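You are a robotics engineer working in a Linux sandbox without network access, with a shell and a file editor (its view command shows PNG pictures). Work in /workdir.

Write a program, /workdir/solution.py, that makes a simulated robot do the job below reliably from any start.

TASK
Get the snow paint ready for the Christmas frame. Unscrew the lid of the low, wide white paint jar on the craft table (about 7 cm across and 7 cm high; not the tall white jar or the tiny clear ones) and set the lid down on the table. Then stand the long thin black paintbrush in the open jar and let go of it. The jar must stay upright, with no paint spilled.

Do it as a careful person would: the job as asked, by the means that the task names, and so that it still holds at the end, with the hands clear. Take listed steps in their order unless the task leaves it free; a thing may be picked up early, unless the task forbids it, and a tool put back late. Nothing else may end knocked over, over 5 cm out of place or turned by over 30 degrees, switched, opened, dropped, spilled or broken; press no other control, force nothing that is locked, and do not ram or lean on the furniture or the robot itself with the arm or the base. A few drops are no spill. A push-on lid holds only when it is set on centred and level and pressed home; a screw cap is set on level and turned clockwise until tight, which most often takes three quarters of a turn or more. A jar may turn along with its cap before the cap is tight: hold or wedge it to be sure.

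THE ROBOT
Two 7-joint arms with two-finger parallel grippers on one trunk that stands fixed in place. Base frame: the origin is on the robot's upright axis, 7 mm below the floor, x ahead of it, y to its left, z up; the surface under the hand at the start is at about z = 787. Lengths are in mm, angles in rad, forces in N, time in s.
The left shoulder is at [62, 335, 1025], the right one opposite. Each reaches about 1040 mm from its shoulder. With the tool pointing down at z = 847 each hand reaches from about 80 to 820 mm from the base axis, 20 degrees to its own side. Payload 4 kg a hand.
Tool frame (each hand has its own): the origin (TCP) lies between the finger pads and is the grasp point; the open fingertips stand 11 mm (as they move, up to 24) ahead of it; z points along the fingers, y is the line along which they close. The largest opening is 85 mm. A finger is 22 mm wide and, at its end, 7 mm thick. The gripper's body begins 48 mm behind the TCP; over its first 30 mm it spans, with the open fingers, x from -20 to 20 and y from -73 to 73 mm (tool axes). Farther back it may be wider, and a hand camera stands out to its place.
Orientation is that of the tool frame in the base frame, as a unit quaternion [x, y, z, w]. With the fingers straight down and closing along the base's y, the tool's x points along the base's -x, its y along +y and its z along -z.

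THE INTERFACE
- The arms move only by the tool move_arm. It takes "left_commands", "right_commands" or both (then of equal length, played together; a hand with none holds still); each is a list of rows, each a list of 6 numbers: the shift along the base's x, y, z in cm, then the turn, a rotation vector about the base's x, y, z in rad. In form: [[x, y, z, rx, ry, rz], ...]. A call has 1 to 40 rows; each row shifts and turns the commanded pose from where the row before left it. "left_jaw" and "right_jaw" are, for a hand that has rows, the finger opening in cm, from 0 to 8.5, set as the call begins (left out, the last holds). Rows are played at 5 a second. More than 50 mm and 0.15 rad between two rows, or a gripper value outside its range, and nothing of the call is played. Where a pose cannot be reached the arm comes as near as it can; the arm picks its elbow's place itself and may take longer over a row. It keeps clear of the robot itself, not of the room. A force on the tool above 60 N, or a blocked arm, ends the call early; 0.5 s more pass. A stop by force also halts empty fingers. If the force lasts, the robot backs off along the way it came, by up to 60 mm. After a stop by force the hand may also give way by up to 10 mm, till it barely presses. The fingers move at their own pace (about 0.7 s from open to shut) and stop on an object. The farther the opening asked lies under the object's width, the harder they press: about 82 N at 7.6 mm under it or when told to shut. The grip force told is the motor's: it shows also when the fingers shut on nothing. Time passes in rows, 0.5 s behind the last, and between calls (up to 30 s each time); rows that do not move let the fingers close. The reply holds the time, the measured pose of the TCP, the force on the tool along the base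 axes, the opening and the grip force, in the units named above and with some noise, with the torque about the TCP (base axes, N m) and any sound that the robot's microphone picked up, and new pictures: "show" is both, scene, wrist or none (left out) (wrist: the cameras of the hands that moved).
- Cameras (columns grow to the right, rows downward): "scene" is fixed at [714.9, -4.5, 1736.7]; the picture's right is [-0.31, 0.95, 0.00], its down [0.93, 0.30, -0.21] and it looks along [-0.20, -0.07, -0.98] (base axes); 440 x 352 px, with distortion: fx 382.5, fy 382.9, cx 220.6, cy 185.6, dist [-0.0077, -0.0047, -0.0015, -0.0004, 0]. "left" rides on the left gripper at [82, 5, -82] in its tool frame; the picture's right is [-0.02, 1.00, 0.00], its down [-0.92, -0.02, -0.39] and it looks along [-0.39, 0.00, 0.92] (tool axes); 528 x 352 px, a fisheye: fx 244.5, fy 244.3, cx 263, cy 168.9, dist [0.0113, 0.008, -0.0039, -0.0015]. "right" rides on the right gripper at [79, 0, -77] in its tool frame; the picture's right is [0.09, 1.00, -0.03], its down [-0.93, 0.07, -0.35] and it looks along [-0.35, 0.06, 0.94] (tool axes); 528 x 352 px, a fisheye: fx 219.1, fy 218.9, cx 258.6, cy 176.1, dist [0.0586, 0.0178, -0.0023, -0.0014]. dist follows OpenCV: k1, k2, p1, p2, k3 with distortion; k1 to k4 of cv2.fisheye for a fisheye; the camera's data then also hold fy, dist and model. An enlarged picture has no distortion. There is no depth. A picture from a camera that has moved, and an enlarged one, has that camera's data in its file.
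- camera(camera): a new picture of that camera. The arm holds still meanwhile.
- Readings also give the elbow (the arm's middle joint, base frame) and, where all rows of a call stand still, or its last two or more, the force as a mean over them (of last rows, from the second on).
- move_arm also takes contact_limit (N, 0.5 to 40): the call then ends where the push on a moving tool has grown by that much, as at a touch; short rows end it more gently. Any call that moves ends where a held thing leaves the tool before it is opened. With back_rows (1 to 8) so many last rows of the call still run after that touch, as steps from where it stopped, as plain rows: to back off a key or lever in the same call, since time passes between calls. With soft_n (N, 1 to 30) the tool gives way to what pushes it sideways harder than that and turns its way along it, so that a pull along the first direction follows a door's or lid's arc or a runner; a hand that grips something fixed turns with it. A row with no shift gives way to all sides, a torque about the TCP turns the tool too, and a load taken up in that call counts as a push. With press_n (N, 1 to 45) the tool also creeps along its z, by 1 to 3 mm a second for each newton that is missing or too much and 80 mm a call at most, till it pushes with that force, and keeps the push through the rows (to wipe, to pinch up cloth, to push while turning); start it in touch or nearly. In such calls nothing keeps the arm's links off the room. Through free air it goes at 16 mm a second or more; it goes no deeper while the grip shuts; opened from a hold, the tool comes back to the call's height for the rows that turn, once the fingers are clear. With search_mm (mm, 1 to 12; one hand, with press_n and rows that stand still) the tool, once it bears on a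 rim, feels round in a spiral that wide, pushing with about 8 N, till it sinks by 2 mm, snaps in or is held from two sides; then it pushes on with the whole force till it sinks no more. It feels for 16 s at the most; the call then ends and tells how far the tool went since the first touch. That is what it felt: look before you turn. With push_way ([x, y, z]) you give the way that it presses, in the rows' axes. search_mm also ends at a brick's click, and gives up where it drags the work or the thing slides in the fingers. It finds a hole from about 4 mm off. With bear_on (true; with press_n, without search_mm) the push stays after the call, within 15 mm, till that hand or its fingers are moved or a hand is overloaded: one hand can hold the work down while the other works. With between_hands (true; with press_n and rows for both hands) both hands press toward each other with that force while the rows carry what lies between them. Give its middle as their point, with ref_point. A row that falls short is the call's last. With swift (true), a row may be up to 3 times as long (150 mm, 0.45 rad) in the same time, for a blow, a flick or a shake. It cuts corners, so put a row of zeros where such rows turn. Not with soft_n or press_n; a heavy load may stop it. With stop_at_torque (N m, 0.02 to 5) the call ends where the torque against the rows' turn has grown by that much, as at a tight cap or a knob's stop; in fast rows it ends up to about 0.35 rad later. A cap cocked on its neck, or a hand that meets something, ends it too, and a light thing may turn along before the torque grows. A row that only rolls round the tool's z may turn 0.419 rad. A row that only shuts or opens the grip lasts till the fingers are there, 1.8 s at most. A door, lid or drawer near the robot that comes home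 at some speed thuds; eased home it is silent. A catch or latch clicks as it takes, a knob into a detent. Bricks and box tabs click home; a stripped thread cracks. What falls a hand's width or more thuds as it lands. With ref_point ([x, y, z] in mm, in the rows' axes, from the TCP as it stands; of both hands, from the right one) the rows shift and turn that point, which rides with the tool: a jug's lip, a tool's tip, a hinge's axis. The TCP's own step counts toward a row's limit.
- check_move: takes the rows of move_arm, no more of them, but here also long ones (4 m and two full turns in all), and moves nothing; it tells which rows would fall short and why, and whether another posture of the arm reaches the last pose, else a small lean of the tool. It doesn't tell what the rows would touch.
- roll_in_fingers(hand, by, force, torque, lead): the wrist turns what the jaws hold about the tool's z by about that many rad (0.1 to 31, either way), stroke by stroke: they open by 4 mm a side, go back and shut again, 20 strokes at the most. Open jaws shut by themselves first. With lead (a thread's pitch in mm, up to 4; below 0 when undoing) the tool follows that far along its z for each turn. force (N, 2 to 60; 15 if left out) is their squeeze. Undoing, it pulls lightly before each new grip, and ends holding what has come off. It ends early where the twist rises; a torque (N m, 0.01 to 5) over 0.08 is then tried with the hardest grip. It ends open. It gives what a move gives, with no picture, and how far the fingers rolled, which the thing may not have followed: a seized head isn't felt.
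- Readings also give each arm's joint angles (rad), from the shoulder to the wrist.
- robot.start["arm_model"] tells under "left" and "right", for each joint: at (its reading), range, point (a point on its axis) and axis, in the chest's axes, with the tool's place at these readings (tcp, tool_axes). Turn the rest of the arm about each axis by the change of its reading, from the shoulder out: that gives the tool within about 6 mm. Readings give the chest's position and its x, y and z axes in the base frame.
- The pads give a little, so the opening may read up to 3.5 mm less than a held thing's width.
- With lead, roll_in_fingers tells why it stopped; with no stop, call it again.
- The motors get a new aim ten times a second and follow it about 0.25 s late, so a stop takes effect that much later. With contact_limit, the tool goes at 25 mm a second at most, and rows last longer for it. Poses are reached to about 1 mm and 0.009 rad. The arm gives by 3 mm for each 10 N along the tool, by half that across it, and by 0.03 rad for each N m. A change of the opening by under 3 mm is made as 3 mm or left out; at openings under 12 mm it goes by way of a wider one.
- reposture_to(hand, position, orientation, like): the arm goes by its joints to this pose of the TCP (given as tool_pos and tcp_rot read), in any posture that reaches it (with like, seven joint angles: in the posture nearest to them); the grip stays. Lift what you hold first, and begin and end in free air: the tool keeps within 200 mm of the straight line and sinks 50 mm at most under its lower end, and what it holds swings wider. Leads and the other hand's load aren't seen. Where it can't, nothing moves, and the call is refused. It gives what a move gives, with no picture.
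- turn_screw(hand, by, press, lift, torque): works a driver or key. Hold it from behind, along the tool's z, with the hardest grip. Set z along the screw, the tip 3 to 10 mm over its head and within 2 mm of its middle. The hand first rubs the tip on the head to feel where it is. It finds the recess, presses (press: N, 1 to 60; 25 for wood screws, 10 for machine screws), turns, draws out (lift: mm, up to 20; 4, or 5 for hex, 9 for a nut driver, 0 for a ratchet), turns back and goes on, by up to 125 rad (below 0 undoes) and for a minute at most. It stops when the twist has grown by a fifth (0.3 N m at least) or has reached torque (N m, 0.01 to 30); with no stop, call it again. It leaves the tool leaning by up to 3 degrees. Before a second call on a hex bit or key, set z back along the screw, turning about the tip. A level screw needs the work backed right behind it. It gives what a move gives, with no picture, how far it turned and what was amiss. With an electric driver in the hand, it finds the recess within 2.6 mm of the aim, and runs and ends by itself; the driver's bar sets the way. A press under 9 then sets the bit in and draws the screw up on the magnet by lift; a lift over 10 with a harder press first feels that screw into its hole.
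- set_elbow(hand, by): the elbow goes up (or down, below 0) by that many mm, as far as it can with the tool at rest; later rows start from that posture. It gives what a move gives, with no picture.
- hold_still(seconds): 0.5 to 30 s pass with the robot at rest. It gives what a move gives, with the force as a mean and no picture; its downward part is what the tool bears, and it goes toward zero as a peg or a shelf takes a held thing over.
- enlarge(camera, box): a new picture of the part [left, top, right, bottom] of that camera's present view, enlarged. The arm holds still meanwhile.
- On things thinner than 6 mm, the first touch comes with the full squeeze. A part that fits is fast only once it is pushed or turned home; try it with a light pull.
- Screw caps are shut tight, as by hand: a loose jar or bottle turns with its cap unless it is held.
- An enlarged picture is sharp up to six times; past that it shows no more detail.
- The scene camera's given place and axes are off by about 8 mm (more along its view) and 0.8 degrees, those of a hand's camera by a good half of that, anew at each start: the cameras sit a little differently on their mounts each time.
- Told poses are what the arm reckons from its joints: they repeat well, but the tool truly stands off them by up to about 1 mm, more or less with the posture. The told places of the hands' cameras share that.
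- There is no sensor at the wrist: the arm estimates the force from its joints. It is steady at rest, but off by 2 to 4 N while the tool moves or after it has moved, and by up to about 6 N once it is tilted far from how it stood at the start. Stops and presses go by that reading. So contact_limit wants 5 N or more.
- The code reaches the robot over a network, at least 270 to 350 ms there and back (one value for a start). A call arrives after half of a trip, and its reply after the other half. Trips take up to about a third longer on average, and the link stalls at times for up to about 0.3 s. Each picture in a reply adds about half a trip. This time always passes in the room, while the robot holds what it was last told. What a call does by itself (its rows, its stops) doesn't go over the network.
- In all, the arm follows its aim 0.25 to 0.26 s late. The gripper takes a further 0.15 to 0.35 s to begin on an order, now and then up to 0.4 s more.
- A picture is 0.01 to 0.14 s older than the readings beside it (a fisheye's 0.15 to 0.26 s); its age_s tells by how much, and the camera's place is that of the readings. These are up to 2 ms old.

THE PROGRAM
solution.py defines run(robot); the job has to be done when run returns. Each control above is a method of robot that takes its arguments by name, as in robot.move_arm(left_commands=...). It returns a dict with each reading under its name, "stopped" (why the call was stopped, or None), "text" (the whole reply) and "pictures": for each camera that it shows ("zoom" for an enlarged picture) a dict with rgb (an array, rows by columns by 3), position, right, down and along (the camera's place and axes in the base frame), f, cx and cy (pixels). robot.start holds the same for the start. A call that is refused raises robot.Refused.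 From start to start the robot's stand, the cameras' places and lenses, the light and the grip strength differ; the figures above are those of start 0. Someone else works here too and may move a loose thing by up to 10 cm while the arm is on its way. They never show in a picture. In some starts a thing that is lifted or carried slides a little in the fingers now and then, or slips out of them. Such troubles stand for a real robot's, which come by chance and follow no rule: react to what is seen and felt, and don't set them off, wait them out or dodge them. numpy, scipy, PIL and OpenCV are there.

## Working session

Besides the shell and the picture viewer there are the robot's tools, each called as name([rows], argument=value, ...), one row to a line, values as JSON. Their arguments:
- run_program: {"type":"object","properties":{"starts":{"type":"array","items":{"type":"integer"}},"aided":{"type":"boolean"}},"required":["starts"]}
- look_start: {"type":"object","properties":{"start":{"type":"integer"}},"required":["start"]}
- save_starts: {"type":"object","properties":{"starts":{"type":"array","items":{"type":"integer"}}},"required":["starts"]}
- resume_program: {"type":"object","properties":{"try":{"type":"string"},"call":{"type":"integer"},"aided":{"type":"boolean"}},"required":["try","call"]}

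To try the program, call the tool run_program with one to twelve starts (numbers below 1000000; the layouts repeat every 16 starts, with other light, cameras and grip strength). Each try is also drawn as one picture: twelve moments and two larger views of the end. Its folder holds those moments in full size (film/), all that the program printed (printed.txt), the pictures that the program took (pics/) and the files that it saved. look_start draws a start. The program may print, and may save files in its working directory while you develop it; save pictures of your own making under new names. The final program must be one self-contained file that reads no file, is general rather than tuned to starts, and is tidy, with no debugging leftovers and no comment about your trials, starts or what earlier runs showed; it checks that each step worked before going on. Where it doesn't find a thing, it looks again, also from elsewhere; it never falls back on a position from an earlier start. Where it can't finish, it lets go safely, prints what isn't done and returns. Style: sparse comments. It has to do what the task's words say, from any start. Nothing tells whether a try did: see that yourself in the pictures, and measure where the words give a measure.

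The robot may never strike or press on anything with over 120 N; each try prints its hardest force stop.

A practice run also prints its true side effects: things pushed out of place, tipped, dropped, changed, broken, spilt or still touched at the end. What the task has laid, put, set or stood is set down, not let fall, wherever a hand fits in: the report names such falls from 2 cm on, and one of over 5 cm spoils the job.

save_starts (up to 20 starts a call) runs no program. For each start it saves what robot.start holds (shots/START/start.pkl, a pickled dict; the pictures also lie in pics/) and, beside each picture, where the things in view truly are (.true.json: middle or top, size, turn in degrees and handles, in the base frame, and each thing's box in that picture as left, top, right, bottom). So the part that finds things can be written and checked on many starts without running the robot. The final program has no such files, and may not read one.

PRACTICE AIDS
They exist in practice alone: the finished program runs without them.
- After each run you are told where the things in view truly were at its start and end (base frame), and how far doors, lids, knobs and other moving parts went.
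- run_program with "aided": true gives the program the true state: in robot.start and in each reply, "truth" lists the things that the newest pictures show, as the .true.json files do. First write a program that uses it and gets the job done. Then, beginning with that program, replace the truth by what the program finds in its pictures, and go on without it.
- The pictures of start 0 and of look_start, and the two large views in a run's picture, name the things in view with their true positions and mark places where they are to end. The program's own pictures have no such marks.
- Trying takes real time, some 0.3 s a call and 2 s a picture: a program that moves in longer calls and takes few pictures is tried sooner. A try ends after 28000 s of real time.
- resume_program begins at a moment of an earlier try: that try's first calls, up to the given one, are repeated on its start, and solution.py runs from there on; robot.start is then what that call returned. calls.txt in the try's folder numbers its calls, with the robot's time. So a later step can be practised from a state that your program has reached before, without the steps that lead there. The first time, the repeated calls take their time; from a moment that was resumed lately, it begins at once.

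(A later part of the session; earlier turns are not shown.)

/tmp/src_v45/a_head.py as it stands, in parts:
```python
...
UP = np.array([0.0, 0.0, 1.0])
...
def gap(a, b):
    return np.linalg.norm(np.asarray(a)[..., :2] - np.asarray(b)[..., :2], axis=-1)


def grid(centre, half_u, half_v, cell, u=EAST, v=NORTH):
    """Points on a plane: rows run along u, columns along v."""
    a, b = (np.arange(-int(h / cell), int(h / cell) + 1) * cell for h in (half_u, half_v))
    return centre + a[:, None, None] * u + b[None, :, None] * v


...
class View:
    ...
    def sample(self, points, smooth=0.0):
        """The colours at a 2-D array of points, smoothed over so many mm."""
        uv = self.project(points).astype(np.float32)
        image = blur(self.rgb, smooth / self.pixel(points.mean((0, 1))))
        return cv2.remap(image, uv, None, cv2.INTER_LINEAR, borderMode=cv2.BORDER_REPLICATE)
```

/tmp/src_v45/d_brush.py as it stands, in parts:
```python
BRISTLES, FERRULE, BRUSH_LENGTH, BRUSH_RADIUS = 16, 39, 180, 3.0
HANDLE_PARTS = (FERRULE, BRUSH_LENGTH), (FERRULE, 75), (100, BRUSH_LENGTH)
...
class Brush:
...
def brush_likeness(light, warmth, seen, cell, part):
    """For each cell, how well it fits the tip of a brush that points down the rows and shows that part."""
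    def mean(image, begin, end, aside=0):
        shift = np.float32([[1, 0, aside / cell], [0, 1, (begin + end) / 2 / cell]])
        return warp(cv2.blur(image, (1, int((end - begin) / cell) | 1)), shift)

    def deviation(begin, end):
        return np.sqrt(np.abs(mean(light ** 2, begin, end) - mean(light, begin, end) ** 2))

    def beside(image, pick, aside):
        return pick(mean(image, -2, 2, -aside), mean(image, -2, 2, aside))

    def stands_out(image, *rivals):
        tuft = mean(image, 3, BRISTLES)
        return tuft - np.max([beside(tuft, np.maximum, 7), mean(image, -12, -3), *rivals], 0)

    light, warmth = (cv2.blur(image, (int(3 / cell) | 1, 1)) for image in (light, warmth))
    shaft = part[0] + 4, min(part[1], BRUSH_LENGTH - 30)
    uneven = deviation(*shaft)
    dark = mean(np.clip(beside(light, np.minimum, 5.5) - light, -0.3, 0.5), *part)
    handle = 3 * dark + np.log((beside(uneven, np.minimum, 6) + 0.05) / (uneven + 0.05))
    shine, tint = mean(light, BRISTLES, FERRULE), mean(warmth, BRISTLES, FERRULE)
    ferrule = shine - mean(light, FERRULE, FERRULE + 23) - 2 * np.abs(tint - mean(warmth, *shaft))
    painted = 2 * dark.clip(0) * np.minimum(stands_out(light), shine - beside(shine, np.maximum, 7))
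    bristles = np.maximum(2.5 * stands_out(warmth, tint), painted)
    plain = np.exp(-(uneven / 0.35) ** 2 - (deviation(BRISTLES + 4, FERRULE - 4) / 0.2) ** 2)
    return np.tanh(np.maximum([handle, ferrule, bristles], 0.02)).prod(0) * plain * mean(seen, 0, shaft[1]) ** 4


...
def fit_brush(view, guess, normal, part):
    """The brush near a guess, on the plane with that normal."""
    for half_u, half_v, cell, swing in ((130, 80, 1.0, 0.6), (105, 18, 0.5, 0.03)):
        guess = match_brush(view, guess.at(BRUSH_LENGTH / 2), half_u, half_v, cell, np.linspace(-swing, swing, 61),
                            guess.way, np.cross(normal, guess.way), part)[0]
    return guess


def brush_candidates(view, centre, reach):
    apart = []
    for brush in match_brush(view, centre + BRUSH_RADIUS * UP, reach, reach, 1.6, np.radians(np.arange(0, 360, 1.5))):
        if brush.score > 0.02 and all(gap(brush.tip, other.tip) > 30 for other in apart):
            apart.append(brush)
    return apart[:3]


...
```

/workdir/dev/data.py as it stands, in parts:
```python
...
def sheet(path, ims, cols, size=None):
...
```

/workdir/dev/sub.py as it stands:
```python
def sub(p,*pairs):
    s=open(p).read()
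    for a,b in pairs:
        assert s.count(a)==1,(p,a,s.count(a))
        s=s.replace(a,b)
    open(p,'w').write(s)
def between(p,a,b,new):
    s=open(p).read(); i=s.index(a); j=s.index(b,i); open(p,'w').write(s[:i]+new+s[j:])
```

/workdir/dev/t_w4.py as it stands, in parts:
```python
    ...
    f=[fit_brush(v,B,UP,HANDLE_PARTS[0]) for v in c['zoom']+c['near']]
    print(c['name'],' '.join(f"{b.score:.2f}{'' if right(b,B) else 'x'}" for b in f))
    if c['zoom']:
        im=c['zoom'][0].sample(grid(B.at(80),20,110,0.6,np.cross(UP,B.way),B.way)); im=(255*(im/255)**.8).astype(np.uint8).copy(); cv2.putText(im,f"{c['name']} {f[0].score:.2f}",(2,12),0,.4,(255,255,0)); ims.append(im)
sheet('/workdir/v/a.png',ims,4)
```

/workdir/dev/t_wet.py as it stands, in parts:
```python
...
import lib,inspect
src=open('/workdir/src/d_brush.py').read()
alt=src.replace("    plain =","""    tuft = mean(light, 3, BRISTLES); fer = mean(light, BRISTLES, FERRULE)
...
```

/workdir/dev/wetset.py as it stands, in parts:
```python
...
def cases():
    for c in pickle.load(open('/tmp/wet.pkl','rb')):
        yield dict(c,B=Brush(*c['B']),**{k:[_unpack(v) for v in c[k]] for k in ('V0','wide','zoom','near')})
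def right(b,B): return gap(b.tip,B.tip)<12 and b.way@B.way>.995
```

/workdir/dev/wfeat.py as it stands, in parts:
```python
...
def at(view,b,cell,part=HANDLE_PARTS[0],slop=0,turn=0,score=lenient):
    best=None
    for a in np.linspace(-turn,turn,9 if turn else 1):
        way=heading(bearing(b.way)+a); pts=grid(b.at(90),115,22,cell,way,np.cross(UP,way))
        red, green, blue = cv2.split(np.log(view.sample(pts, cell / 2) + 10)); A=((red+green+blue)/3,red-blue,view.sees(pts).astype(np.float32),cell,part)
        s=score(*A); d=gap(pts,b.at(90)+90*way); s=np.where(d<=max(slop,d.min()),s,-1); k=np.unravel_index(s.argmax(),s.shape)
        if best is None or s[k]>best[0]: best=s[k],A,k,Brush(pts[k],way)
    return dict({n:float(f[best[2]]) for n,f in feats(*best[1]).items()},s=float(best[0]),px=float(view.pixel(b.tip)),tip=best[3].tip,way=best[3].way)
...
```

```bash
cd /workdir && cat src/f_job.py
```

```text
GOOD_JAR, FAIR_JAR, GOOD_LID, GOOD_BRUSH = 0.72, 0.45, 0.55, 0.15
HOLD_TILT, WATCH_YAW, WATCH_TILT, MOST_LEAN = np.radians([72, -86, 80, 46])
HALF_STROKE, THREAD_PITCH = 0.7, 4.0
JAR_SQUEEZE, LID_GRIP, CARRY_HEIGHT = 58, 21, 95
# The brush in the jar: its tip's mm past the axis and over the foot, then its lean in degrees.
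IN_MOUTH, STANDING = (2, 42, 40.5), (23, 4.5, 40.5)
# A grasp of the brush: mm from its tip, then the hand's yaw and tilt against it in degrees.
STAND_GRASPS = [(grip, 0, tilt) for grip in (94, 125, 155) for tilt in (42, 36, 50, 30, 60, 22)]
SHIFT_GRASPS = [(grip, yaw, tilt) for tilt in (0, 30, 55) for grip in (94, 130, 60, 155, 40) for yaw in (0, 180)]
LOOKOUTS = ((450, -300, 260), (0.5, 0.6)), ((560, -100, 240), (0.4, 0.7)), ((480, -250, 280), (-0.6, 0.2))


class Job:
    """The left hand holds the jar and later watches; the right one takes the lid and the brush."""

    def __init__(self, robot):
        readings = dict(robot.start)
        self.left, self.right = Hand(robot, readings, "left"), Hand(robot, readings, "right")
        self.eyes = Eyes(robot)
        self.jar = self.lid = self.rest_pose = None
        self.tight_places = []

    def stand_back(self, lookout=LOOKOUTS[0]):
        place, attitude = lookout
        self.right.rise_to(self.eyes.table + 190)
        self.right.go(np.add(place, self.eyes.table * UP), attitude)
        self.right.postured = False

    def looks_around(self):
        """Views from all cameras: from where the hands are, then from elsewhere."""
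        yield [self.eyes.look(camera) for camera in CAMERAS]
        for lookout in LOOKOUTS:
            self.stand_back(lookout)
            yield [self.eyes.look(camera) for camera in CAMERAS]

    def sight_round(self, shape, guess, cameras):
        views = [self.eyes.look_at(camera, guess.foot + shape[1].mean() * UP, 80) for camera in cameras]
        return fit_round(views, shape, guess, guess.foot[2])

    def search_round(self, shape, regions, good=GOOD_JAR):
        for views in self.looks_around():
            guesses = [guess for centre, reach in regions for guess in find_round(views, shape, centre, reach)]
            for guess in sorted(guesses, key=lambda fit: -fit.score)[:3]:
                fit = guess if guess.score > 0.85 else self.sight_round(shape, guess, CAMERAS)
                say('search', guess, fit)
                if fit.score > good:
                    return fit
        return None

    def track_jar(self, shape):
        """Look at the jar anew; give how far it is from where it was thought to be."""
        before = Round(np.r_[self.jar.foot[:2], self.eyes.table], self.jar.scale)
        jar = self.sight_round(shape, before, ("left", "right"))
        say('jar', jar)
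        if jar.score < (FAIR_JAR if gap(jar.foot, before.foot) < 5 else GOOD_JAR):
            jar = self.search_round(shape, [(before.foot, 200)])
        if jar is None:
            raise Trouble("the jar is no longer to be seen")
        self.jar = jar
        return gap(jar.foot, before.foot)

    def above_jar(self, height):
        return self.jar.foot + height * self.jar.scale * UP

    def hold_yaw(self):
        """The yaw at which the left hand can come at the jar with an uncramped arm."""
        for yaw in bearing(self.jar.foot - self.left.shoulder) - np.arange(0.25, 1.0, 0.01):
            if gap(self.jar.foot - (150 + WRIST) * heading(yaw), self.left.shoulder) > 290:
                break
        return yaw

    def stand_yaw(self):
        """The brush comes in across the right arm's plane, which keeps the wrist bent."""
        return bearing(self.jar.foot - self.right.shoulder) - 0.75

    def watch_jar(self):
        position, attitude = self.above_jar(120) - 370 * heading(WATCH_YAW), (WATCH_YAW, WATCH_TILT)
        self.left.travel(position + self.left.into_reach(position, attitude), attitude)

    def find_jar(self):
        self.eyes.measure_table([], (40, 10))
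        self.jar = self.search_round(SHUT_JAR, [(self.eyes.middle, 450)])
        if self.jar is None:
            raise Trouble("the jar is not to be seen")

    def wait_above_jar(self, yaw):
        above = self.above_jar(170)
        self.right.travel(above + self.right.into_reach(above), (yaw, 0))

    def stand_by(self):
        yaw = self.hold_yaw()
        self.wait_above_jar(yaw)
        self.left.travel(self.above_jar(110) - 150 * heading(yaw), (yaw, HOLD_TILT), jaw=WIDE_OPEN)
        return yaw

    def back_off_left(self, distance):
        self.left.set_jaw(WIDE_OPEN)
        self.left.go(self.left.position - distance * self.left.axes[:, 2], step=20)

    def hold_jar(self):
        self.stand_by()
        views = [self.eyes.look("left"), self.eyes.look("right")]
        self.eyes.measure_table(views, (16, 6))
        say('table', self.eyes.table, len(self.eyes.table_points))
        for _ in range(5):
            self.track_jar(SHUT_JAR)
            yaw = self.stand_by()
            for back, height, options in ((90, 45, {}), (6, 30, {"contact_limit": 10})):
                target = self.above_jar(height) - back * heading(yaw)
                if not self.left.go(target, (yaw, HOLD_TILT), 20, **options) or self.track_jar(SHUT_JAR) > 4:
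                    break
            else:
                self.left.set_jaw(71 * self.jar.scale)
                self.left.set_jaw(JAR_SQUEEZE * self.jar.scale)
                if self.left.holds:
                    return
            self.back_off_left(150 - back)
        raise Trouble("the left hand can't take hold of the jar")

    def bring_jar_in_reach(self):
        shift, start = self.right.into_reach(self.above_jar(100)), self.left.position
        if shift.any():
            self.left.go(start + 12 * UP, step=5)
            self.left.go(start + 12 * UP + shift, step=10)
            self.left.lower_to_touch(start[2] - 1)
            self.jar.foot += shift
            self.track_jar(SHUT_JAR)

    def jar_stayed_down(self):
        views = [self.eyes.look("left"), self.eyes.look("right")]
        down, lifted = (fit_round(views, OPEN_JAR, self.jar, self.jar.foot[2] + rise) for rise in (0, 16))
        say('parted', down.score, lifted.score)
        return down.score > lifted.score + 0.04

    def lid_lifts_off(self):
        """Pull lightly: a lid that is still on the thread takes the other hand along, unless a grip slides."""
        def parted():
            return (self.right.position - start - self.left.position + left_start)[2]

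        start, left_start = self.right.position, self.left.position
        self.right.play([row(3.5)] * 2 + [row()] * 2)
        say('pull', parted())
        if parted() < 2.5:
            self.right.play([row(-3.5)] * 2)
            return False
        self.right.go(start + 18 * UP, step=5, contact_limit=12)
        if parted() > 14 and self.jar_stayed_down():
            return True
        self.left.set_jaw(self.left.opening + 6)
        self.right.go(start, step=5, contact_limit=8)
        self.left.go(left_start)
        self.left.set_jaw(JAR_SQUEEZE * self.jar.scale)
        return False

    def turn_lid(self, loose):
        """Turn the lid stroke by stroke until it comes away; a loose one is first tried as it is."""
        hand, width, turn = self.right, 64 * self.jar.scale, HALF_STROKE / 5
        self.rest_pose = self.above_jar(66) + 6 * UP, (self.left.attitude[0] - HALF_STROKE, 0)
        hand.go(self.above_jar(105), self.rest_pose[1], jaw=width + 15)
        if not hand.go(*self.rest_pose, 10, contact_limit=10):
            return False
        hand.set_jaw(width - 9)
        if loose and self.lid_lifts_off():
            return True
        height, rise = hand.position[2], THREAD_PITCH * turn / (2 * np.pi)
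        for _ in range(9):
            hand.play([row()] + [row(rise, turn)] * 10, jaw=width - 9)
            height += 10 * rise
            if not (hand.holds and self.left.holds):
                break
            if self.lid_lifts_off():
                return True
            hand.play([row()] + [row((height - hand.position[2]) / 10, -turn)] * 10, jaw=width + 12)
        return False

    def unscrew_lid(self, loose=False):
        for attempt in range(4):
            self.hold_jar()
            self.bring_jar_in_reach()
            off = self.turn_lid(loose or attempt > 0)
            if not off:
                self.right.set_jaw(WIDE_OPEN)
                self.right.rise_to(self.eyes.table + 170)
            self.back_off_left(85)
            if off:
                self.watch_jar()
                return
        raise Trouble("the lid doesn't come off")

    def free_spot(self, near, need, taken):
        """A bare place with that much room round it; `taken` lists places and radii to keep off."""
        points, room = free_room(self.eyes.overview, self.eyes.table_points)
        for place, radius in taken + [(self.jar.foot, 55), (self.left.position, 110)]:
            room = np.minimum(room, gap(points, place) - radius)
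        strain = np.maximum(np.abs(gap(points, self.right.shoulder) - 520) - 140, 0)
        return points[(10 * (np.maximum(need - room, 0) + strain) + gap(points, near)).argmin()]

    def put_down(self, position, attitude, slack):
        """Lower what the right hand holds, and let go if it comes to rest within the slack of that pose."""
        hand = self.right
        hand.rise_to(self.eyes.table + CARRY_HEIGHT)
        if hand.holds:
            hand.go(np.r_[position[:2], hand.position[2]], attitude, 25)
        if hand.holds and hand.go(position + 15 * UP, attitude, 10, contact_limit=8):
            hand.lower_to_touch(position[2] - 10)
        down = hand.holds and np.linalg.norm(hand.position - position) < slack
        say('put down', position, hand.position, down)
        if down:
            hand.set_jaw(hand.opening + 16)
        hand.rise_to(self.eyes.table + (CARRY_HEIGHT if hand.holds else 150))
        return down

    def set_lid_down(self):
        """An early touch is first taken for a thing in the way, then for a lid that has slid in the fingers."""
        taken = [(self.jar.foot - back * heading(yaw), 20)
                 for back in (100, 170) for yaw in (self.stand_yaw(), WATCH_YAW)]
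        for attempt in range(8):
            if not self.right.holds:
                self.pick_lid()
            spot = self.free_spot(self.right.position - 30 * EAST, 62, taken)
            self.rest_pose = spot + LID_GRIP * UP, self.right.attitude
            if self.put_down(*self.rest_pose, 16 if attempt else 9):
                self.lid = Round(spot)
                return
            if self.right.holds:
                taken.append((spot, 30))
        raise Trouble("the lid doesn't come to lie on the table")

    def pick_lid(self):
        """Take up a lid that has slipped, from the jar's neck or from the table."""
        hand = self.right
        hand.rise_to(self.eyes.table + 170)
        hand.set_jaw(WIDE_OPEN)
        lid = self.search_round(LID_TOP, [(self.above_jar(55), 60), (self.jar.foot, 400)], GOOD_LID)
        if lid is None:
            raise Trouble("the lid is not to be seen")
        apart = gap(lid.foot, self.jar.foot)
        if apart < 5:
            self.unscrew_lid(loose=True)
            return
        yaw = wrap(2 * bearing(lid.foot - self.jar.foot)) / 2 if apart < 130 else 0
        above = np.r_[lid.foot[:2], self.eyes.table + 150]
        hand.go(above + hand.into_reach(above), (yaw, 0))
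        lid = max(lid, self.sight_round(LID_TOP, lid, CAMERAS), key=lambda fit: fit.score)
        say('pick lid', lid)
        hand.go(lid.foot + 65 * UP, (yaw, 0), 20, jaw=64 * self.jar.scale + 17)
        hand.go(lid.foot + LID_GRIP * UP, (yaw, 0), 10, contact_limit=8)
        hand.set_jaw(64 * self.jar.scale - 9)

    def search_brush(self):
        for views in self.looks_around():
            for view in views:
                for guess in brush_candidates(view, self.eyes.middle + 80 * EAST, 400):
                    brush = self.sight_brush(view.camera, guess)
                    say('brush', view.camera, guess, brush)
                    if brush and brush.score > GOOD_BRUSH:
                        return self.with_slope(brush)
        raise Trouble("the brush is not to be seen")

    def with_slope(self, brush):
        """Near the jar, see from the side whether the brush leans on it."""
        if gap(brush.at(BRUSH_LENGTH / 2), self.jar.foot) < 140:
            side = self.sight_brush("left", brush, np.cross(brush.way, UP))
            say('slope', side)
            if side and side.score > GOOD_BRUSH / 2 and abs(side.way[2]) > 0.2:
                return side
        return brush

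    def sight_brush(self, camera, guess, facing=UP):
        """The brush near the guess, or None; one that is faint or partly hidden counts only where it was expected."""
        view = self.eyes.look_at(camera, guess.at(BRUSH_LENGTH / 2), 125)
        for part in HANDLE_PARTS:
            brush = fit_brush(view, guess, unit(facing - facing @ guess.way * guess.way), part)
            say('part', part, round(float(brush.score), 2), round(np.linalg.norm(brush.tip - guess.tip)))
            if (brush.score > 0.06 and part == HANDLE_PARTS[0]
                    or brush.score > 0.01 and np.linalg.norm(brush.tip - guess.tip) < 12):
                return brush
        return None

    def pick_pose(self, brush, grasp):
        yaw, tilt = np.radians(grasp[1:]) + [bearing(brush.way), np.arcsin(brush.way[2])]
        attitude = np.array([self.right.own_yaw(yaw), tilt])
        return brush.at(grasp[0]) - BRUSH_RADIUS * UP - tool_axes(*attitude) @ PAD_CORNER, attitude

    def dip_pose(self, held, past, height, lean):
        attitude = self.stand_yaw(), np.radians(lean) - np.arctan2(held.way[0], held.way[2])
        tip = self.above_jar(height) + past * self.jar.scale * heading(attitude[0])
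        return tip - tool_axes(*attitude) @ held.tip, attitude

    def hover_pose(self, held):
        """The tip over the jar's mouth, the brush as level as the arm can hold it there."""
        poses = [self.dip_pose(held, 0, 72, lean) for lean in range(90, 35, -5)]
        return min(poses, key=lambda pose: np.linalg.norm(self.right.into_reach(*pose)))

    def hand_fits(self, position, attitude):
        """Whether that pose of the right hand is in reach and clear of the things known."""
        body = position + HAND_SHAPE @ tool_axes(*attitude).T
        for thing, height in ((self.jar, 66), (self.lid, 26)):
            if ((gap(body, thing.foot) < 46) & (body[:, 2] < self.eyes.table + height)).any():
                return False
        if any(gap(position, place) < 20 for place in self.tight_places):
            return False
        return abs(attitude[0] - self.right.middle_yaw) < 2.9 and not self.right.into_reach(position, attitude).any()

    def choose_grasp(self, brush):
        """A grasp and, if the brush can't go to the jar in it, a pose in which to lay it down more handily."""
        for grasp in STAND_GRASPS:
            position, attitude = self.pick_pose(brush, grasp)
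            standing = self.dip_pose(brush.seen_from(position, tool_axes(*attitude)), *STANDING)
            if (abs(attitude[0] - self.stand_yaw()) < 1.5 and not self.right.into_reach(*standing).any()
                    and self.hand_fits(position, attitude) and self.right.reaches(position, attitude)):
                return grasp, None
        spot = self.free_spot(self.jar.foot + 150 * NORTH, 100, [(self.lid.foot, 40)]) + BRUSH_RADIUS * UP
        for grasp, way in itertools.product(SHIFT_GRASPS, heading(self.stand_yaw() + np.array([0, 0.5, -0.5]))):
            poses = [self.pick_pose(lying, grasp) for lying in (brush, Brush(spot + BRUSH_LENGTH / 2 * way, way))]
            if all(self.hand_fits(*pose) for pose in poses) and self.right.reaches(*poses[0]):
                return grasp, poses[1]
        raise Trouble("the brush lies out of reach")

    def pick_brush(self, brush, grasp):
        """Give the brush in the tool's frame, or None if it wasn't caught as planned."""
        hand = self.right
        if not hand.postured:
            self.wait_above_jar(0)
        for height in (100, 45):
            position, attitude = self.pick_pose(brush, grasp)
            back = 0.75 * height * np.sin(attitude[1]) * heading(attitude[0])
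            hand.go(position + height * UP - back, attitude, jaw=65)
            brush = self.sight_brush("right", brush)
            say('over brush', brush)
            if not brush or gap(self.pick_pose(brush, grasp)[0], position) > 25:
                return None
        position, attitude = self.rest_pose = self.pick_pose(brush, grasp)
        hand.go(position + 35 * UP, attitude, 15, jaw=24)
        if not hand.go(position + 8 * UP, attitude, 10, contact_limit=8):
            self.tight_places.append(position)
            return None
        hand.lower_to_touch(position[2] - 7)
        hand.play([row(-3.5)])
        last = self.sight_brush("right", brush)
        if not last or gap(last.tip, brush.tip) > 12:
            return None
        hand.set_jaw(0)
        held = brush.seen_from(hand.position, hand.axes)
        held.tip[1] = held.way[1] = 0
        return held if hand.holds and hand.opening < 12 else None

    def sight_held(self, held):
        """The held brush in the tool's frame, corrected for any slide that the left camera sees."""
        position, axes = self.right.position, self.right.axes
        brush = self.sight_brush("left", Brush(position + axes @ held.tip, unit(axes @ held.way)), axes[:, 1])
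        say('held', brush, brush and brush.seen_from(position, axes))
        return brush.seen_from(position, axes) if brush else held

    def dip_brush(self, held):
        """Tip the held brush into the jar; True once it reaches the bottom."""
        hand = self.right
        hand.rise_to(self.eyes.table + CARRY_HEIGHT + 5)
        for _ in range(4):
            if not (hand.holds and hand.go(*self.hover_pose(held), 25)):
                break
            if self.track_jar(OPEN_JAR) > 10:
                self.watch_jar()
                continue
            held = self.sight_held(held)
            if np.linalg.norm(held.tip) < 90:
                break
            standing = self.dip_pose(held, *STANDING)
            if hand.go(*self.dip_pose(held, *IN_MOUTH), 5):
                hand.go(*standing, 5, contact_limit=6)
            jar = self.sight_round(OPEN_JAR, self.jar, ("left", "right"))
            say('still', jar, hand.position - standing[0])
            if not hand.holds:
                break
            jar_stayed = jar.score > FAIR_JAR and gap(jar.foot, self.jar.foot) < 10
            if jar_stayed and np.linalg.norm(hand.position - standing[0]) < 10:
                return True
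            hand.go(*self.dip_pose(held, *IN_MOUTH), 10)
        return False

    def brush_in_jar(self):
        self.right.rise_to(self.eyes.table + 190)
        self.track_jar(OPEN_JAR)
        side_view, top_view = (self.eyes.look_at(hand, self.above_jar(70), 140) for hand in ("left", "right"))
        brush = leaning_brush(side_view, top_view, self.jar)
        say('stands', brush)
        return brush if brush.score > 0.3 else None

    def draw_brush(self, brush):
        """Like pick_brush, for a brush that hangs aslant in the jar."""
        hand, (_, attitude) = self.right, self.pick_pose(brush, STAND_GRASPS[0])
        hand.go(brush.at(115) + 90 * UP, attitude, jaw=45)
        hand.go(brush.at(115) + 8 * UP, attitude, 10, contact_limit=6)
        hand.set_jaw(0)
        if not hand.holds:
            return None
        held = brush.seen_from(hand.position, hand.axes)
        hand.go(hand.position - 30 * brush.way + 4 * UP, step=5)
        hand.rise_to(hand.position[2] + 40)
        return held

    def stand_brush(self):
        hand, in_jar = self.right, None
        for _ in range(12):
            if in_jar:
                held, handier = self.draw_brush(in_jar), None
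            else:
                brush = self.search_brush()
                grasp, handier = self.choose_grasp(brush)
                say('grasp', grasp, handier)
                held = self.pick_brush(brush, grasp)
            if not held:
                hand.set_jaw(hand.opening + 20)
            elif handier:
                self.put_down(*handier, 40)
            elif self.dip_brush(held):
                hand.set_jaw(14)
                hand.set_jaw(45)
            elif hand.holds:
                self.put_down(*self.rest_pose, 40)
            if hand.holds:
                raise Trouble("the brush can't be laid down")
            in_jar = self.brush_in_jar()
            if not in_jar:
                self.stand_back()
            elif np.arccos(-in_jar.way[2]) < MOST_LEAN:
                return
        raise Trouble("the brush doesn't stay in the fingers or in the jar")

    def clear_hands(self):
        """Set down what is still held and take both hands away."""
        if self.left.holds:
            self.right.set_jaw(WIDE_OPEN)
            self.right.rise_to(self.eyes.table + 170)
            self.back_off_left(120)
        if self.right.holds:
            self.put_down(*self.rest_pose, np.inf)
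        self.right.rise_to(self.eyes.table + 190)
        self.right.go(np.add(LOOKOUTS[0][0], self.eyes.table * UP), (self.right.attitude[0], 0))


def run(robot):
    job = Job(robot)
    steps = [("find the jar", job.find_jar), ("unscrew the lid", job.unscrew_lid),
             ("set the lid down", job.set_lid_down), ("stand the brush in the jar", job.stand_brush)]
    try:
        while steps:
            steps[0][1]()
            steps.pop(0)
        print("Done: the lid lies on the table and the brush stands in the jar.")
    except (Trouble, robot.Refused) as trouble:
        print(f"Not done: {', '.join(name for name, _ in steps)} ({trouble}).")
    with suppress(robot.Refused):
        job.clear_hands()
```

```bash
cd /workdir && cat dev/t_w6.py dev/wfeat.py dev/lib.py dev/t_brush.py dev/pngrun.py dev/wetdata.py dev/build.py dev/cfg.py dev/inject.py
```

```text
import pickle,numpy as np,sys
R=sum((pickle.load(open(f'/tmp/wf{i}.pkl','rb')) for i in (0,1)),[])
globals().update({k:np.array([r[k] for r in R]) for k in R[0]})
T=lambda x:np.tanh(np.maximum(x,.02))
def rep(nm,sc):
    out=nm.ljust(8)
    for kd,js in (('wide',(0,)),('wide',(2,)),('zoom',(0,)),('zoom',(1,)),('zoom',(2,)),('near',(0,1))):
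        m=(kind==kd)&np.isin(j,js); t=sc[m&(y==1)]; f=np.sort(sc[m&(y==0)])[::-1]
        out+=f" |{kd}{js[0]} "+'/'.join(f'{100*v:.0f}' for v in np.percentile(t,[5,20,50]))+' F '+'/'.join(f'{100*v:.0f}' for v in f[[0,3,10]])
    print(out)
H=T(3*dark+ratio); plain=np.exp(-(uneven/.35)**2-(fdev/.2)**2)*seen**4
rep('old',H*T(step-2*tintd)*T(np.maximum(2.5*warm,2*dark.clip(0)*np.min([p7,pbey,sb],0)))*plain)
for nm,p in (('p7',p7),('p9',p9)):
    P=np.minimum(p,pbey)
    rep(nm,H*T(step-2*tintd)*T(np.maximum(2.5*warm,P))*plain)
    rep(nm+'sh',H*T(sharp-2*tintd)*T(np.maximum(2.5*warm,P))*plain)
P=np.minimum(p9,pbey)
rep('f.12',H*T(sharp-2*tintd)*T(np.maximum(2.5*warm,1.5*P))*np.exp(-(uneven/.35)**2-(fdev/.12)**2)*seen**4)
rep('wetpl',H*T(step-2*tintd)*T(np.maximum(2.5*warm,2*P*np.exp(-((fdev+hdev)/.12)**2)))*plain)
rep('wetsh',H*T(step-2*tintd)*T(np.maximum(2.5*warm,2*P*sharp.clip(0)))*plain)
rep('wetsh2',H*T(step-2*tintd)*T(np.maximum(2.5*warm,2.5*P*(sharp-4*fdev).clip(0)))*plain)
rep('wetsh3',H*T(step-2*tintd)*T(np.maximum(2.5*warm,3*P.clip(0)*(sharp-3*fdev-3*hdev).clip(0)))*plain)
rep('both',H*T(sharp-2*tintd)*T(np.maximum(2.5*warm,2*P*np.exp(-((fdev+hdev)/.12)**2)))*plain)
rep('both2',H*T(sharp-2*tintd)*T(np.maximum(2.5*warm,2*(P-2*fdev-2*hdev)))*plain)
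rep('both3',H*T(sharp-2*tintd)*T(np.maximum(2.5*warm,2*(P-4*hdev)))*plain)
print({k:round(float(v),2) for k,v in [r for r in R if r['name']=='fail' and r['y']][0].items() if isinstance(v,float)})
print({k:round(float(v),2) for k,v in [r for r in R if r['name']=='fail' and r['y']][2].items() if isinstance(v,float)})
from wetset import *
import lib
def feats(light, warmth, seen, cell, part, full=True):
    def mean(image, begin, end, aside=0):
        shift = np.float32([[1, 0, aside / cell], [0, 1, (begin + end) / 2 / cell]])
        return warp(cv2.blur(image, (1, int((end - begin) / cell) | 1)), shift)
    def deviation(begin, end): return np.sqrt(np.abs(mean(light ** 2, begin, end) - mean(light, begin, end) ** 2))
    def beside(image, pick, aside): return pick(mean(image, -2, 2, -aside), mean(image, -2, 2, aside))
    light, warmth = (cv2.blur(image, (int(3 / cell) | 1, 1)) for image in (light, warmth))
    shaft = part[0] + 4, min(part[1], BRUSH_LENGTH - 30)
    F={}
    uneven = F['uneven'] = deviation(*shaft)
    line=np.clip(beside(light, np.minimum, 5.5) - light, -0.3, 0.5)
    F['dark'] = mean(line, *part)
    F['ratio'] = np.log((beside(uneven, np.minimum, 6) + 0.05) / (uneven + 0.05))
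    shine, tint = mean(light, BRISTLES, FERRULE), mean(warmth, BRISTLES, FERRULE)
    F['step'] = shine - mean(light, FERRULE, FERRULE + 23); F['tintd']=np.abs(tint - mean(warmth, *shaft))
    tw,tl=mean(warmth,3,BRISTLES),mean(light,3,BRISTLES)
    F['warm']=tw-np.max([beside(tw,np.maximum,7),mean(warmth,-12,-3),tint],0)
    F['p11']=tl-beside(tl,np.maximum,11)
    F['fdev']=deviation(BRISTLES + 4, FERRULE - 4); F['seen']=mean(seen, 0, shaft[1])
    if full:
        F['p7']=tl-beside(tl,np.maximum,7); F['p9']=tl-beside(tl,np.maximum,9); F['pbey']=tl-mean(light,-12,-3); F['pbey2']=tl-mean(light,-16,-8)
        F['sb']=shine-beside(shine,np.maximum,7); F['hs']=tl-shine; F['hh']=tl-mean(light,*shaft); F['htint']=np.abs(tw-tint)
        F['sharp']=mean(light,FERRULE-6,FERRULE-1)-mean(light,FERRULE+1,FERRULE+6)
        F['end']=mean(light,183,190)-mean(light,168,177)
        F['fdev2']=deviation(BRISTLES + 7, FERRULE - 3); F['hdev']=deviation(5,16)
        F['rear']=np.abs(mean(light,150,175)-mean(light,*shaft)); F['uneven2']=deviation(43,175)
    return F
def lenient(*a):
    F=feats(*a,full=False)
    return np.tanh(np.maximum([(3*F['dark']+F['ratio'])*.6,F['step']-2*F['tintd'],np.maximum(2.5*F['warm'],1.5*F['p11'])],.02)).prod(0)*np.exp(-(F['uneven']/.35)**2-(F['fdev']/.3)**2)*F['seen']**4
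def at(view,b,cell,part=HANDLE_PARTS[0],slop=0,turn=0,score=lenient):
    best=None
    for a in np.linspace(-turn,turn,9 if turn else 1):
        way=heading(bearing(b.way)+a); pts=grid(b.at(90),115,22,cell,way,np.cross(UP,way))
        red, green, blue = cv2.split(np.log(view.sample(pts, cell / 2) + 10)); A=((red+green+blue)/3,red-blue,view.sees(pts).astype(np.float32),cell,part)
        s=score(*A); d=gap(pts,b.at(90)+90*way); s=np.where(d<=max(slop,d.min()),s,-1); k=np.unravel_index(s.argmax(),s.shape)
        if best is None or s[k]>best[0]: best=s[k],A,k,Brush(pts[k],way)
    return dict({n:float(f[best[2]]) for n,f in feats(*best[1]).items()},s=float(best[0]),px=float(view.pixel(b.tip)),tip=best[3].tip,way=best[3].way)
def nms(L,B,n):
    out=[]
    for b in L:
        if not (gap(b.tip,B.tip)<12 and b.way@B.way>.99) and all(gap(b.tip,o.tip)>15 or b.way@o.way<.98 for o in out): out.append(b)
    return out[:n]
if __name__=='__main__':
    cv2.setNumThreads(1); lib.brush_likeness=lenient; R=[]; ANG=np.radians(np.arange(0,360,1.5))
    for i,c in enumerate(cases()):
        if i%2!=int(sys.argv[1]): continue
        B=c['B']; k=int(c['name'].split('.')[-1]) if '.' in c['name'] else 0
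        for kind,cell in (('wide',1.6),('zoom',.5),('near',.5)):
            for j,v in enumerate(c[kind]):
                tag=dict(name=c['name'],kind=kind,j=j)
                R.append(dict(at(v,B,cell,slop=6,turn=.025),y=1,**tag))
                if kind=='wide':
                    if k not in (0,3) or j in (3,4): continue
                    N=match_brush(v,np.array([680,0,c['z']+3]),400,400,1.6,ANG)
                elif kind=='zoom':
                    if k%2: continue
                    N=match_brush(v,B.at(90),140,140,1.0,ANG)
                else: N=match_brush(v,B.at(90),130,80,1.0,np.linspace(-.6,.6,61),B.way,np.cross(UP,B.way))
                R+=[dict(at(v,b,cell,slop=0 if kind=='wide' else 3,turn=0 if kind=='wide' else .02),y=0,**tag) for b in nms(N,B,12 if kind=='wide' else 5)]
    pickle.dump(R,open(f'/tmp/wf{sys.argv[1]}.pkl','wb'))
import sys,time,pickle,glob; sys.path.insert(0,'/workdir/dev')
from data import *
for _f in sorted(glob.glob('/workdir/src/*.py')): exec(compile(open(_f).read(),_f,'exec'))
np.set_printoptions(precision=2,suppress=True,linewidth=200)
CAL=pickle.load(open('/workdir/dev/cal.pkl','rb'))
def case(s):
    L=load(f'013_start{s}'); M,z=CAL[s]
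    return L,[View(e['pic'],e['cam'],M[e['cam']]) for e in L],z
def dots(im,uv,col,r=1):
    for p in uv.reshape(-1,2):
        if abs(p).max()<5000: cv2.circle(im,(int(p[0]*16),int(p[1]*16)),r*16,col,-1,cv2.LINE_AA,4)
    return im
from lib import *
for s in range(1,13):
    L,V,z=case(s); o=L[33]['truth']['fine paintbrush']; y=np.radians(o['yaw']); B=Brush(np.r_[o['centre'][:2],z+3]+90*heading(y),heading(y))
    out=[]
    for k in (0,2,9,10,29,33):
        t=time.time(); C=brush_candidates(V[k],np.array([700,0,z]),350); dt=time.time()-t
        out.append(f'{k}:'+','.join(f"{'*' if gap(c.tip,B.tip)<15 and c.way@B.way>.99 else ''}{c.score:.2f}" for c in C))
    for k in (6,34,35):
        t=time.time(); f=fit_brush(V[k],Brush(B.tip+[8,9,0],heading(y+.1))); d=f.at(105)-B.at(105)
        out.append(f'| {f.score:.2f} a{d@B.way:.1f} s{np.cross(B.way,d)[2]:.1f} {np.degrees(bearing(f.way)-y):.1f}')
    print(s,*out,round(dt,1),round(time.time()-t,1))
from cal2 import *
import json,os
from PIL import Image
def pngrun(run,z):
    M={c:np.zeros(6) for c in CAMERAS}; V={}; V0=[]; cam=None
    for f in sorted(glob.glob(f'/workdir/runs/{run}/pics/*.png')):
        n,c=os.path.basename(f)[:-4].split('_'); p=json.load(open(f[:-4]+'.json')); p['rgb']=np.array(Image.open(f).convert('RGB'))
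        if c!='zoom': cam=c
        v=View(p,cam,M[cam]); v.zoom=c=='zoom'
        if int(n)==0: V0.append(v)
        else: V[int(n)]=v
    first=[V[n] for n in sorted(V) if not V[n].zoom and n>8][:2]
    for r in (40,10): calibrate(V0,M,np.array([600,0,z]),r)
    for r in (16,6): pts=calibrate(V0+first,M,np.array([600,0,z]),r)
    return V,V0,pts

def _true(self):
    o = self.eyes.robot._truth['fine paintbrush']; y = np.radians(o['yaw'])
    return Brush(np.r_[o['centre'][:2], self.eyes.table + 3] + 90 * heading(y), heading(y), 1)
_sight = Job.sight_brush
def _sight2(self, camera, guess, facing=UP):
    if facing is not UP: return _sight(self, camera, guess, facing)
    self.eyes.look_at(camera, guess.at(90), 125); say('WETSIGHT', _true(self)); return _true(self)
Job.sight_brush = _sight2
def _stand(self):
    hand = self.right; rng = np.random.default_rng(int(self.eyes.overview[0].focal[0] * 1000))
    pts, room = free_room(self.eyes.overview, self.eyes.table_points)
    self.eyes.look('scene'); self.eyes.look('left')
    for k in range(7):
        brush = _true(self); grasp = STAND_GRASPS[0]
        held = self.pick_brush(brush, grasp)
        if not held or not self.dip_brush(held): return
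        hand.go(*self.dip_pose(held, *IN_MOUTH), 10); hand.go(*self.hover_pose(held), 10)
        for _ in range(3000):
            way = heading(self.stand_yaw() + rng.uniform(-1.2, 1.6))
            b = Brush(self.jar.foot + rng.uniform(48, 130) * heading(rng.uniform(0, 6.3)) + 3 * UP, way)
            line = [b.at(d) for d in range(0, 181, 10)]
            if min(gap(line, self.jar.foot).min(), gap(line, self.lid.foot).min()) < 46: continue
            if any(gap(pts, p).min() > 4 and gap(p, self.jar.foot) > 80 for p in line): continue
            pose = self.pick_pose(b, grasp)
            if self.hand_fits(*pose) and room[gap(pts, pose[0]).argmin()] > 30 and hand.reaches(pose[0] + 60 * UP, pose[1]): break
        else: return
        hand.rise_to(self.eyes.table + 100); hand.go(np.r_[pose[0][:2], hand.position[2]], pose[1])
        hand.go(pose[0] + rng.uniform(12, 35) * UP, pose[1] - [0, 0.12], 15)
        hand.set_jaw(30); hand.rise_to(self.eyes.table + 150)
        for lookout in LOOKOUTS[:2]:
            self.stand_back(lookout)
            for c in CAMERAS: self.eyes.look(c)
            say('WETWIDE', _true(self))
            for c in (CAMERAS if lookout is LOOKOUTS[0] else ['right']): self.sight_brush(c, _true(self))
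Job.stand_brush = _stand
import sys,glob,re
mode=sys.argv[1]
s='\n\n\n'.join(open(f).read().strip('\n') for f in sorted(glob.glob('/workdir/src/*.py')))+'\n'
if mode=='final':
    s=''.join(l for l in s.splitlines(True) if not l.strip().startswith('say('))
else:
    s+=open('/workdir/dev/spy.py').read()+'''
_run = run
def run(robot):
    global say
    np.set_printoptions(precision=2, suppress=True, linewidth=200, legacy='1.25')
    robot = Spy(robot); say = robot.say
    _run(robot)
'''
    for f in sys.argv[2:]: s+=open(f).read()
open('/workdir/solution.py','w').write(s); compile(s,'s','exec'); print(len(s.splitlines()),'lines')
SEED=2; LID_AT=(900,940); BRUSH_AT=(35,105); BRUSH2_AT=(900,999); DIP_ONLY=True

# development only: forced drops at random moments of a carry
class Dropper:
    def __init__(s, robot):
        s._r = robot; s.start = robot.start; s.Refused = robot.Refused; s.jaw = 8.5; s.last = robot.start
        s.rng = np.random.default_rng(int(robot.start['pictures']['scene']['f'] * 1000) + SEED)
        s.left = {'lid': list(s.rng.uniform(*LID_AT, 2)), 'brush': list(s.rng.uniform(*BRUSH_AT, 1)) + list(s.rng.uniform(*BRUSH2_AT, 1))}; s.gone = 0
    def __getattr__(s, name): return getattr(s._r, name)
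    def move_arm(s, **kw):
        rows = kw.get('right_commands'); o = s.last['right_opening']
        if 'right_jaw' in kw: s.jaw = kw['right_jaw']; s.gone = 0
        elif DIP_ONLY and rows and max(np.linalg.norm(r[:3]) for r in rows) > 0.51: pass
        elif rows and o > s.jaw * 10 + 2 and s.last['left_opening'] > 80:
            what = s.left['lid' if o > 40 else 'brush']
            for k, r in enumerate(rows):
                n = np.linalg.norm(r[:3]) * 10
                if what and s.gone + n > what[0]:
                    f = (what.pop(0) - s.gone) / n
                    s._r.move_arm(**dict(kw, right_commands=rows[:k] + [[v * f for v in r]]))
                    s._r.move_arm(right_commands=[[0] * 6] * 2, right_jaw=o / 10 + 1)
                    s.last = dict(s._r.move_arm(right_commands=[[0] * 6], right_jaw=s.jaw), stopped='FORCED DROP')
                    return s.last
                s.gone += n
        s.last = s._r.move_arm(**kw); return s.last
_run2 = run
def run(robot): _run2(Dropper(robot))
```

```bash
cd /workdir && PYTHONPATH=dev python3 - <<'E'
from sub import sub
sub('src/d_brush.py',
("""    def stands_out(image, *rivals):
        tuft = mean(image, 3, BRISTLES)
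        return tuft - np.max([beside(tuft, np.maximum, 7), mean(image, -12, -3), *rivals], 0)
""","""    def stands_out(image, aside, *rivals):
        tuft = mean(image, 3, BRISTLES)
        return tuft - np.max([beside(tuft, np.maximum, aside), mean(image, -12, -3), *rivals], 0)
"""),
("""    uneven = deviation(*shaft)
""","""    uneven, blotchy = deviation(*shaft), deviation(BRISTLES + 4, FERRULE - 4)
"""),
("""    painted = 2 * dark.clip(0) * np.minimum(stands_out(light), shine - beside(shine, np.maximum, 7))
    bristles = np.maximum(2.5 * stands_out(warmth, tint), painted)
    plain = np.exp(-(uneven / 0.35) ** 2 - (deviation(BRISTLES + 4, FERRULE - 4) / 0.2) ** 2)
""","""    painted = 2 * stands_out(light, 9) * np.exp(-((blotchy + deviation(5, BRISTLES)) / 0.12) ** 2)
    bristles = np.maximum(2.5 * stands_out(warmth, 7, tint), painted)
    plain = np.exp(-(uneven / 0.35) ** 2 - (blotchy / 0.2) ** 2)
"""))
E
cat > dev/t_w7.py <<'E'
from wetset import *
cv2.setNumThreads(1)
for i,c in enumerate(cases()):
    if i%2!=int(sys.argv[1]): continue
    B=c['B']; out=[]
    for j in (0,2,5):
        if j>=len(c['wide']): continue
        C=brush_candidates(c['wide'][j],np.array([680,0,c['z']]),400)
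        out.append(f'{j}:'+','.join(f"{'*' if gap(b.tip,B.tip)<15 and b.way@B.way>.99 else ''}{b.score:.2f}"for b in C).replace('0.','.'))
    f=[fit_brush(v,B,UP,HANDLE_PARTS[0]) for v in c['zoom']+c['near']]
    if len(c['near'])>2: f.append(fit_brush(c['near'][2],B,UP,HANDLE_PARTS[1]))
    print(c['name'],*out,'|',' '.join(f"{b.score:.2f}{'' if right(b,B) else 'x'}"[1:] for b in f),flush=True)
E
cd dev; (python3 t_w7.py 0 > /tmp/w70.txt 2>&1 &) ; timeout 570 python3 t_w7.py 1 > /tmp/w71.txt 2>&1; cat /tmp/w70.txt /tmp/w71.txt
```

```text
1.0 0:*.24,.06,.05 2:*.19,.11,.10 5:.16,.11,.08 | .36 .36 .31 .01x .43 .26 .05x .08x
1.2 0:*.30,.06,.05 2:*.23,.10,.09 5:*.24,.11,.08 | .48 .31 .37 .27 .36 .24 .03x .32
14.1 0:*.39,.13,.09 2:*.30,.14,.09 5:.31,.15,.11 | .42 .35 .37 .13x .45 .30 .04x .20x
14.3 0:*.17,.13,.10 2:*.17,.13,.10 5:*.23,.18,.12 | .35 .34 .33 .30 .01x .11 .00x .15
14.5 0:*.40,.13,.09 2:*.37,.09,.08 5:.30,.14,.10 | .60 .56 .39 .20x .34 .27 .06x .10x
18.0 0:*.20,.09,.07 2:*.34,.10,.09 5:.19,.09,.07 | .45 .52 .46 .03x .42 .30 .03 .23
18.2 0:*.28,.08,.08 2:*.21,.09,.08 5:.19,*.14,.09 | .41 .54 .30 .20 .19 .12 .02x .10x
18.4 0:*.10,.09,.08 2:.10,.09,.08 5:.20,.16,.09 | .28x .23 .12 .00x .40 .21 .06x .14
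18.6 0:*.29,.09,.09 2:*.19,.12,.08 5:.20,.10,.08 | .55 .44 .37 .02x
412348.1 0:*.20,.08,.06 2:*.15,.10,.08 5:*.19,.11,.08 | .45 .53 .45 .31 .45 .35 .16 .44
412348.3 0:*.20,.08,.08 2:*.15,.11,.07 5:*.16,.14,.11 | .36 .42 .42 .34 .45 .30 .19 .37
412348.5 0:*.24,.08,.07 2:*.11,.11,.08 5:*.17,.11,.11 | .45 .38 .23 .19 .00x .02x .01x .11x
5.0 0:*.30,.07,.07 2:*.27,.08,.07 5:*.31,.10,.06 | .51 .42 .34 .29 .05 .07 .06x .12
5.2 0:*.21,.08,.07 2:*.09,.07,.06 5:*.14,.09,.08 | .43 .21 .12 .21 .32 .32 .04 .25
5.4 0:*.33,.07,.07 2:*.23,.08,.07 5:.08,.07,.06 | .56 .24 .56 .04x .60 .51 .19 .53
5.6 0:*.36,.07,.07 2:*.35,.07,.06 5:.08,.08,.07 | .46 .48 .36 .03x
9.1 0:*.35,.10,.07 2:.13,.10,.09 5:*.31,.13,.10 | .57 .31 .09 .53 .14 .20 .01 .32
9.3 0:*.31,.09,.07 2:*.29,.16,.12 5:.13,.12,.10 | .50 .42 .52 .08x .53 .34 .15 .50
9.5 0:*.21,.09,.08 2:.15,*.14,.08 5:.13,*.10,.10 | .45 .24 .16 .18x .46 .39 .13 .44
1.1 0:*.24,.06,.05 2:*.20,.09,.07 5:*.26,.12,.08 | .45 .45 .25 .33 .15 .14 .03x .19
14.0 0:.14,*.14,.09 2:.11,.10,.10 5:.24,.12,.09 | .14 .02x .16 .23x .13 .11 .04 .12
14.2 0:*.43,.14,.12 2:.10,.09,.08 5:*.31,.22,.13 | .42 .48 .15 .45 .27 .26 .03 .32
14.4 0:*.44,.14,.09 2:*.33,.10,.08 5:.24,.14,.11 | .59 .44 .44 .12 .27 .22 .02x .10
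14.6 0:*.32,.14,.09 2:*.39,.13,.07 5:.12,.11,.09 | .57 .40 .38 .10x
18.1 0:*.35,.09,.07 2:*.51,.09,.07 5:.21,.09,.07 | .62 .50 .56 .01x .25 .27 .04 .32
18.3 0:*.12,.09,.08 2:*.20,.11,.09 5:.18,.14,.09 | .40 .38 .30 .02 .31 .27 .05 .35
18.5 0:*.16,.10,.09 2:*.23,.09,.07 5:.14,.09,.07 | .33 .41 .35 .02x .17 .12 .01x .12
412348.0 0:*.35,.07,.07 2:*.19,.11,.07 5:.16,.11,.08 | .59 .34 .32 .31x .02x .00x .02x .10
412348.2 0:*.23,.08,.07 2:.09,.07,.06 5:.12,.10,.07 | .54 .38 .02 .28x .44 .28 .01 .35
412348.4 0:*.29,.08,.07 2:*.28,.10,.08 5:*.25,.14,.07 | .54 .14 .54 .55 .13 .14 .01 .21
412348.6 0:*.29,.08,.07 2:*.18,.09,.07 5:.15,.13,.08 | .46 .19 .30 .29x
5.1 0:*.36,.07,.07 2:.07,.07,.06 5:*.10,.10,.08 | .57 .49 .16 .15 .55 .46 .17 .50
5.3 0:*.33,.07,.06 2:.08,.06,.06 5:*.14,.09,.07 | .61 .40 .04x .15x .54 .42 .08 .09
5.5 0:*.30,.07,.07 2:*.33,.08,.08 5:.11,.08,.07 | .41 .00x .54 .08x .55 .41 .18 .39
9.0 0:*.40,.10,.08 2:*.37,.15,.11 5:.12,.09,.08 | .62 .26 .54 .15x .15 .17 .05x .23x
9.2 0:*.25,.08,.08 2:.15,*.11,.11 5:*.24,.14,.10 | .48 .45 .32 .42 .09 .02x .01 .18
9.4 0:*.35,.10,.10 2:*.24,.16,.08 5:.11,.10,.09 | .60 .47 .34 .16x .44 .42 .03x .37
9.6 0:*.30,.08,.08 2:*.26,.14,.08 5:.14,.09,.09 | .44 .50 .47 .18x
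```

```bash
cd /workdir/dev; cat /tmp/w70.txt | tail -1; cat > t_w8.py <<'E'
from wetset import *
ims=[]
def strip(v,b,txt):
    im=v.sample(grid(b.at(80),40,130,0.6,np.cross(UP,b.way),b.way)); im=(255*(im/255)**.8).astype(np.uint8).copy(); cv2.putText(im,txt,(2,12),0,.4,(255,255,0)); ims.append(im)
for i,c in enumerate(cases()):
    B=c['B']
    if c['name'] in ('14.1','18.0','1.0'):
        b=brush_candidates(c['wide'][5],np.array([680,0,c['z']]),400)[0]; strip(c['wide'][5],b,f"{c['name']} W {b.score:.2f}"); print(c['name'],b,B)
    if c['name'] in ('14.1','14.5','14.0','412348.0','412348.2','412348.6','9.6','9.5'):
        b=fit_brush(c['zoom'][3],B,UP,HANDLE_PARTS[0]); strip(c['zoom'][3],b,f"{c['name']} Z {b.score:.2f}"); print(c['name'],b,B)
    if c['name'] in ('18.4',):
        b=fit_brush(c['zoom'][0],B,UP,HANDLE_PARTS[0]); strip(c['zoom'][0],b,f"{c['name']} Z0 {b.score:.2f}"); print(c['name'],b,B)
sheet('/workdir/v/a.png',ims,3)
E
python3 t_w8.py
```

```text
9.5 0:*.21,.09,.08 2:.15,*.14,.08 5:.13,*.10,.10 | .45 .24 .16 .18x .46 .39 .13 .44
1.0 Brush(tip=array([592.48, -24.46, 773.7 ]), way=array([ 0.98, -0.18,  0.  ]), score=np.float32(0.1628998)) Brush(tip=array([502.04, -13.57, 773.7 ]), way=array([ 0.42, -0.91,  0.  ]), score=0.0)
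14.0 Brush(tip=array([ 550.9 , -288.1 ,  780.27]), way=array([0.63, 0.77, 0.  ]), score=np.float32(0.22521046)) Brush(tip=array([ 640.47, -230.75,  780.27]), way=array([0.88, 0.47, 0.  ]), score=0.0)
14.1 Brush(tip=array([ 472.57, -199.07,  780.27]), way=array([-0.89, -0.45, -0.  ]), score=np.float32(0.3069424)) Brush(tip=array([ 541.31, -157.07,  780.27]), way=array([ 0.29, -0.96,  0.  ]), score=0.0)
14.1 Brush(tip=array([ 452.71, -126.87,  780.27]), way=array([-0.14, -0.99,  0.  ]), score=np.float32(0.12975186)) Brush(tip=array([ 541.31, -157.07,  780.27]), way=array([ 0.29, -0.96,  0.  ]), score=0.0)
14.5 Brush(tip=array([582.15, -42.67, 780.27]), way=array([ 0.99, -0.12,  0.  ]), score=np.float32(0.20090763)) Brush(tip=array([572.47, -85.25, 780.27]), way=array([ 0.88, -0.47,  0.  ]), score=0.0)
18.0 Brush(tip=array([ 607.75, -154.64,  776.97]), way=array([0.52, 0.85, 0.  ]), score=np.float32(0.18770583)) Brush(tip=array([502.17, -68.85, 776.97]), way=array([ 0.39, -0.92,  0.  ]), score=0.0)
18.4 Brush(tip=array([ 475.95, -101.13,  776.97]), way=array([-0.13, -0.99,  0.  ]), score=np.float32(0.27629733)) Brush(tip=array([ 477.86, -103.95,  776.97]), way=array([-0.03, -1.  ,  0.  ]), score=0.0)
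412348.0 Brush(tip=array([588.06, -37.99, 773.09]), way=array([ 0.98, -0.18,  0.  ]), score=np.float32(0.30804268)) Brush(tip=array([610.52, -68.74, 773.09]), way=array([ 0.69, -0.72,  0.  ]), score=0.0)
412348.2 Brush(tip=array([587.78, -38.5 , 773.09]), way=array([ 0.99, -0.15,  0.  ]), score=np.float32(0.2822489)) Brush(tip=array([644.6 , -94.81, 773.09]), way=array([ 0.95, -0.31,  0.  ]), score=0.0)
412348.6 Brush(tip=array([588.98, -37.34, 773.09]), way=array([ 0.99, -0.15,  0.  ]), score=np.float32(0.285698)) Brush(tip=array([553.1 , -95.3 , 773.09]), way=array([ 0.94, -0.33,  0.  ]), score=0.0)
9.5 Brush(tip=array([563.01, -53.75, 773.8 ]), way=array([ 0.99, -0.1 ,  0.  ]), score=np.float32(0.18368836)) Brush(tip=array([637.63, -38.37, 773.8 ]), way=array([0.99, 0.17, 0.  ]), score=0.0)
9.6 Brush(tip=array([563.19, -54.56, 773.8 ]), way=array([ 1. , -0.1,  0. ]), score=np.float32(0.17960176)) Brush(tip=array([645.22, -33.39, 773.8 ]), way=array([0.91, 0.41, 0.  ]), score=0.0)
```

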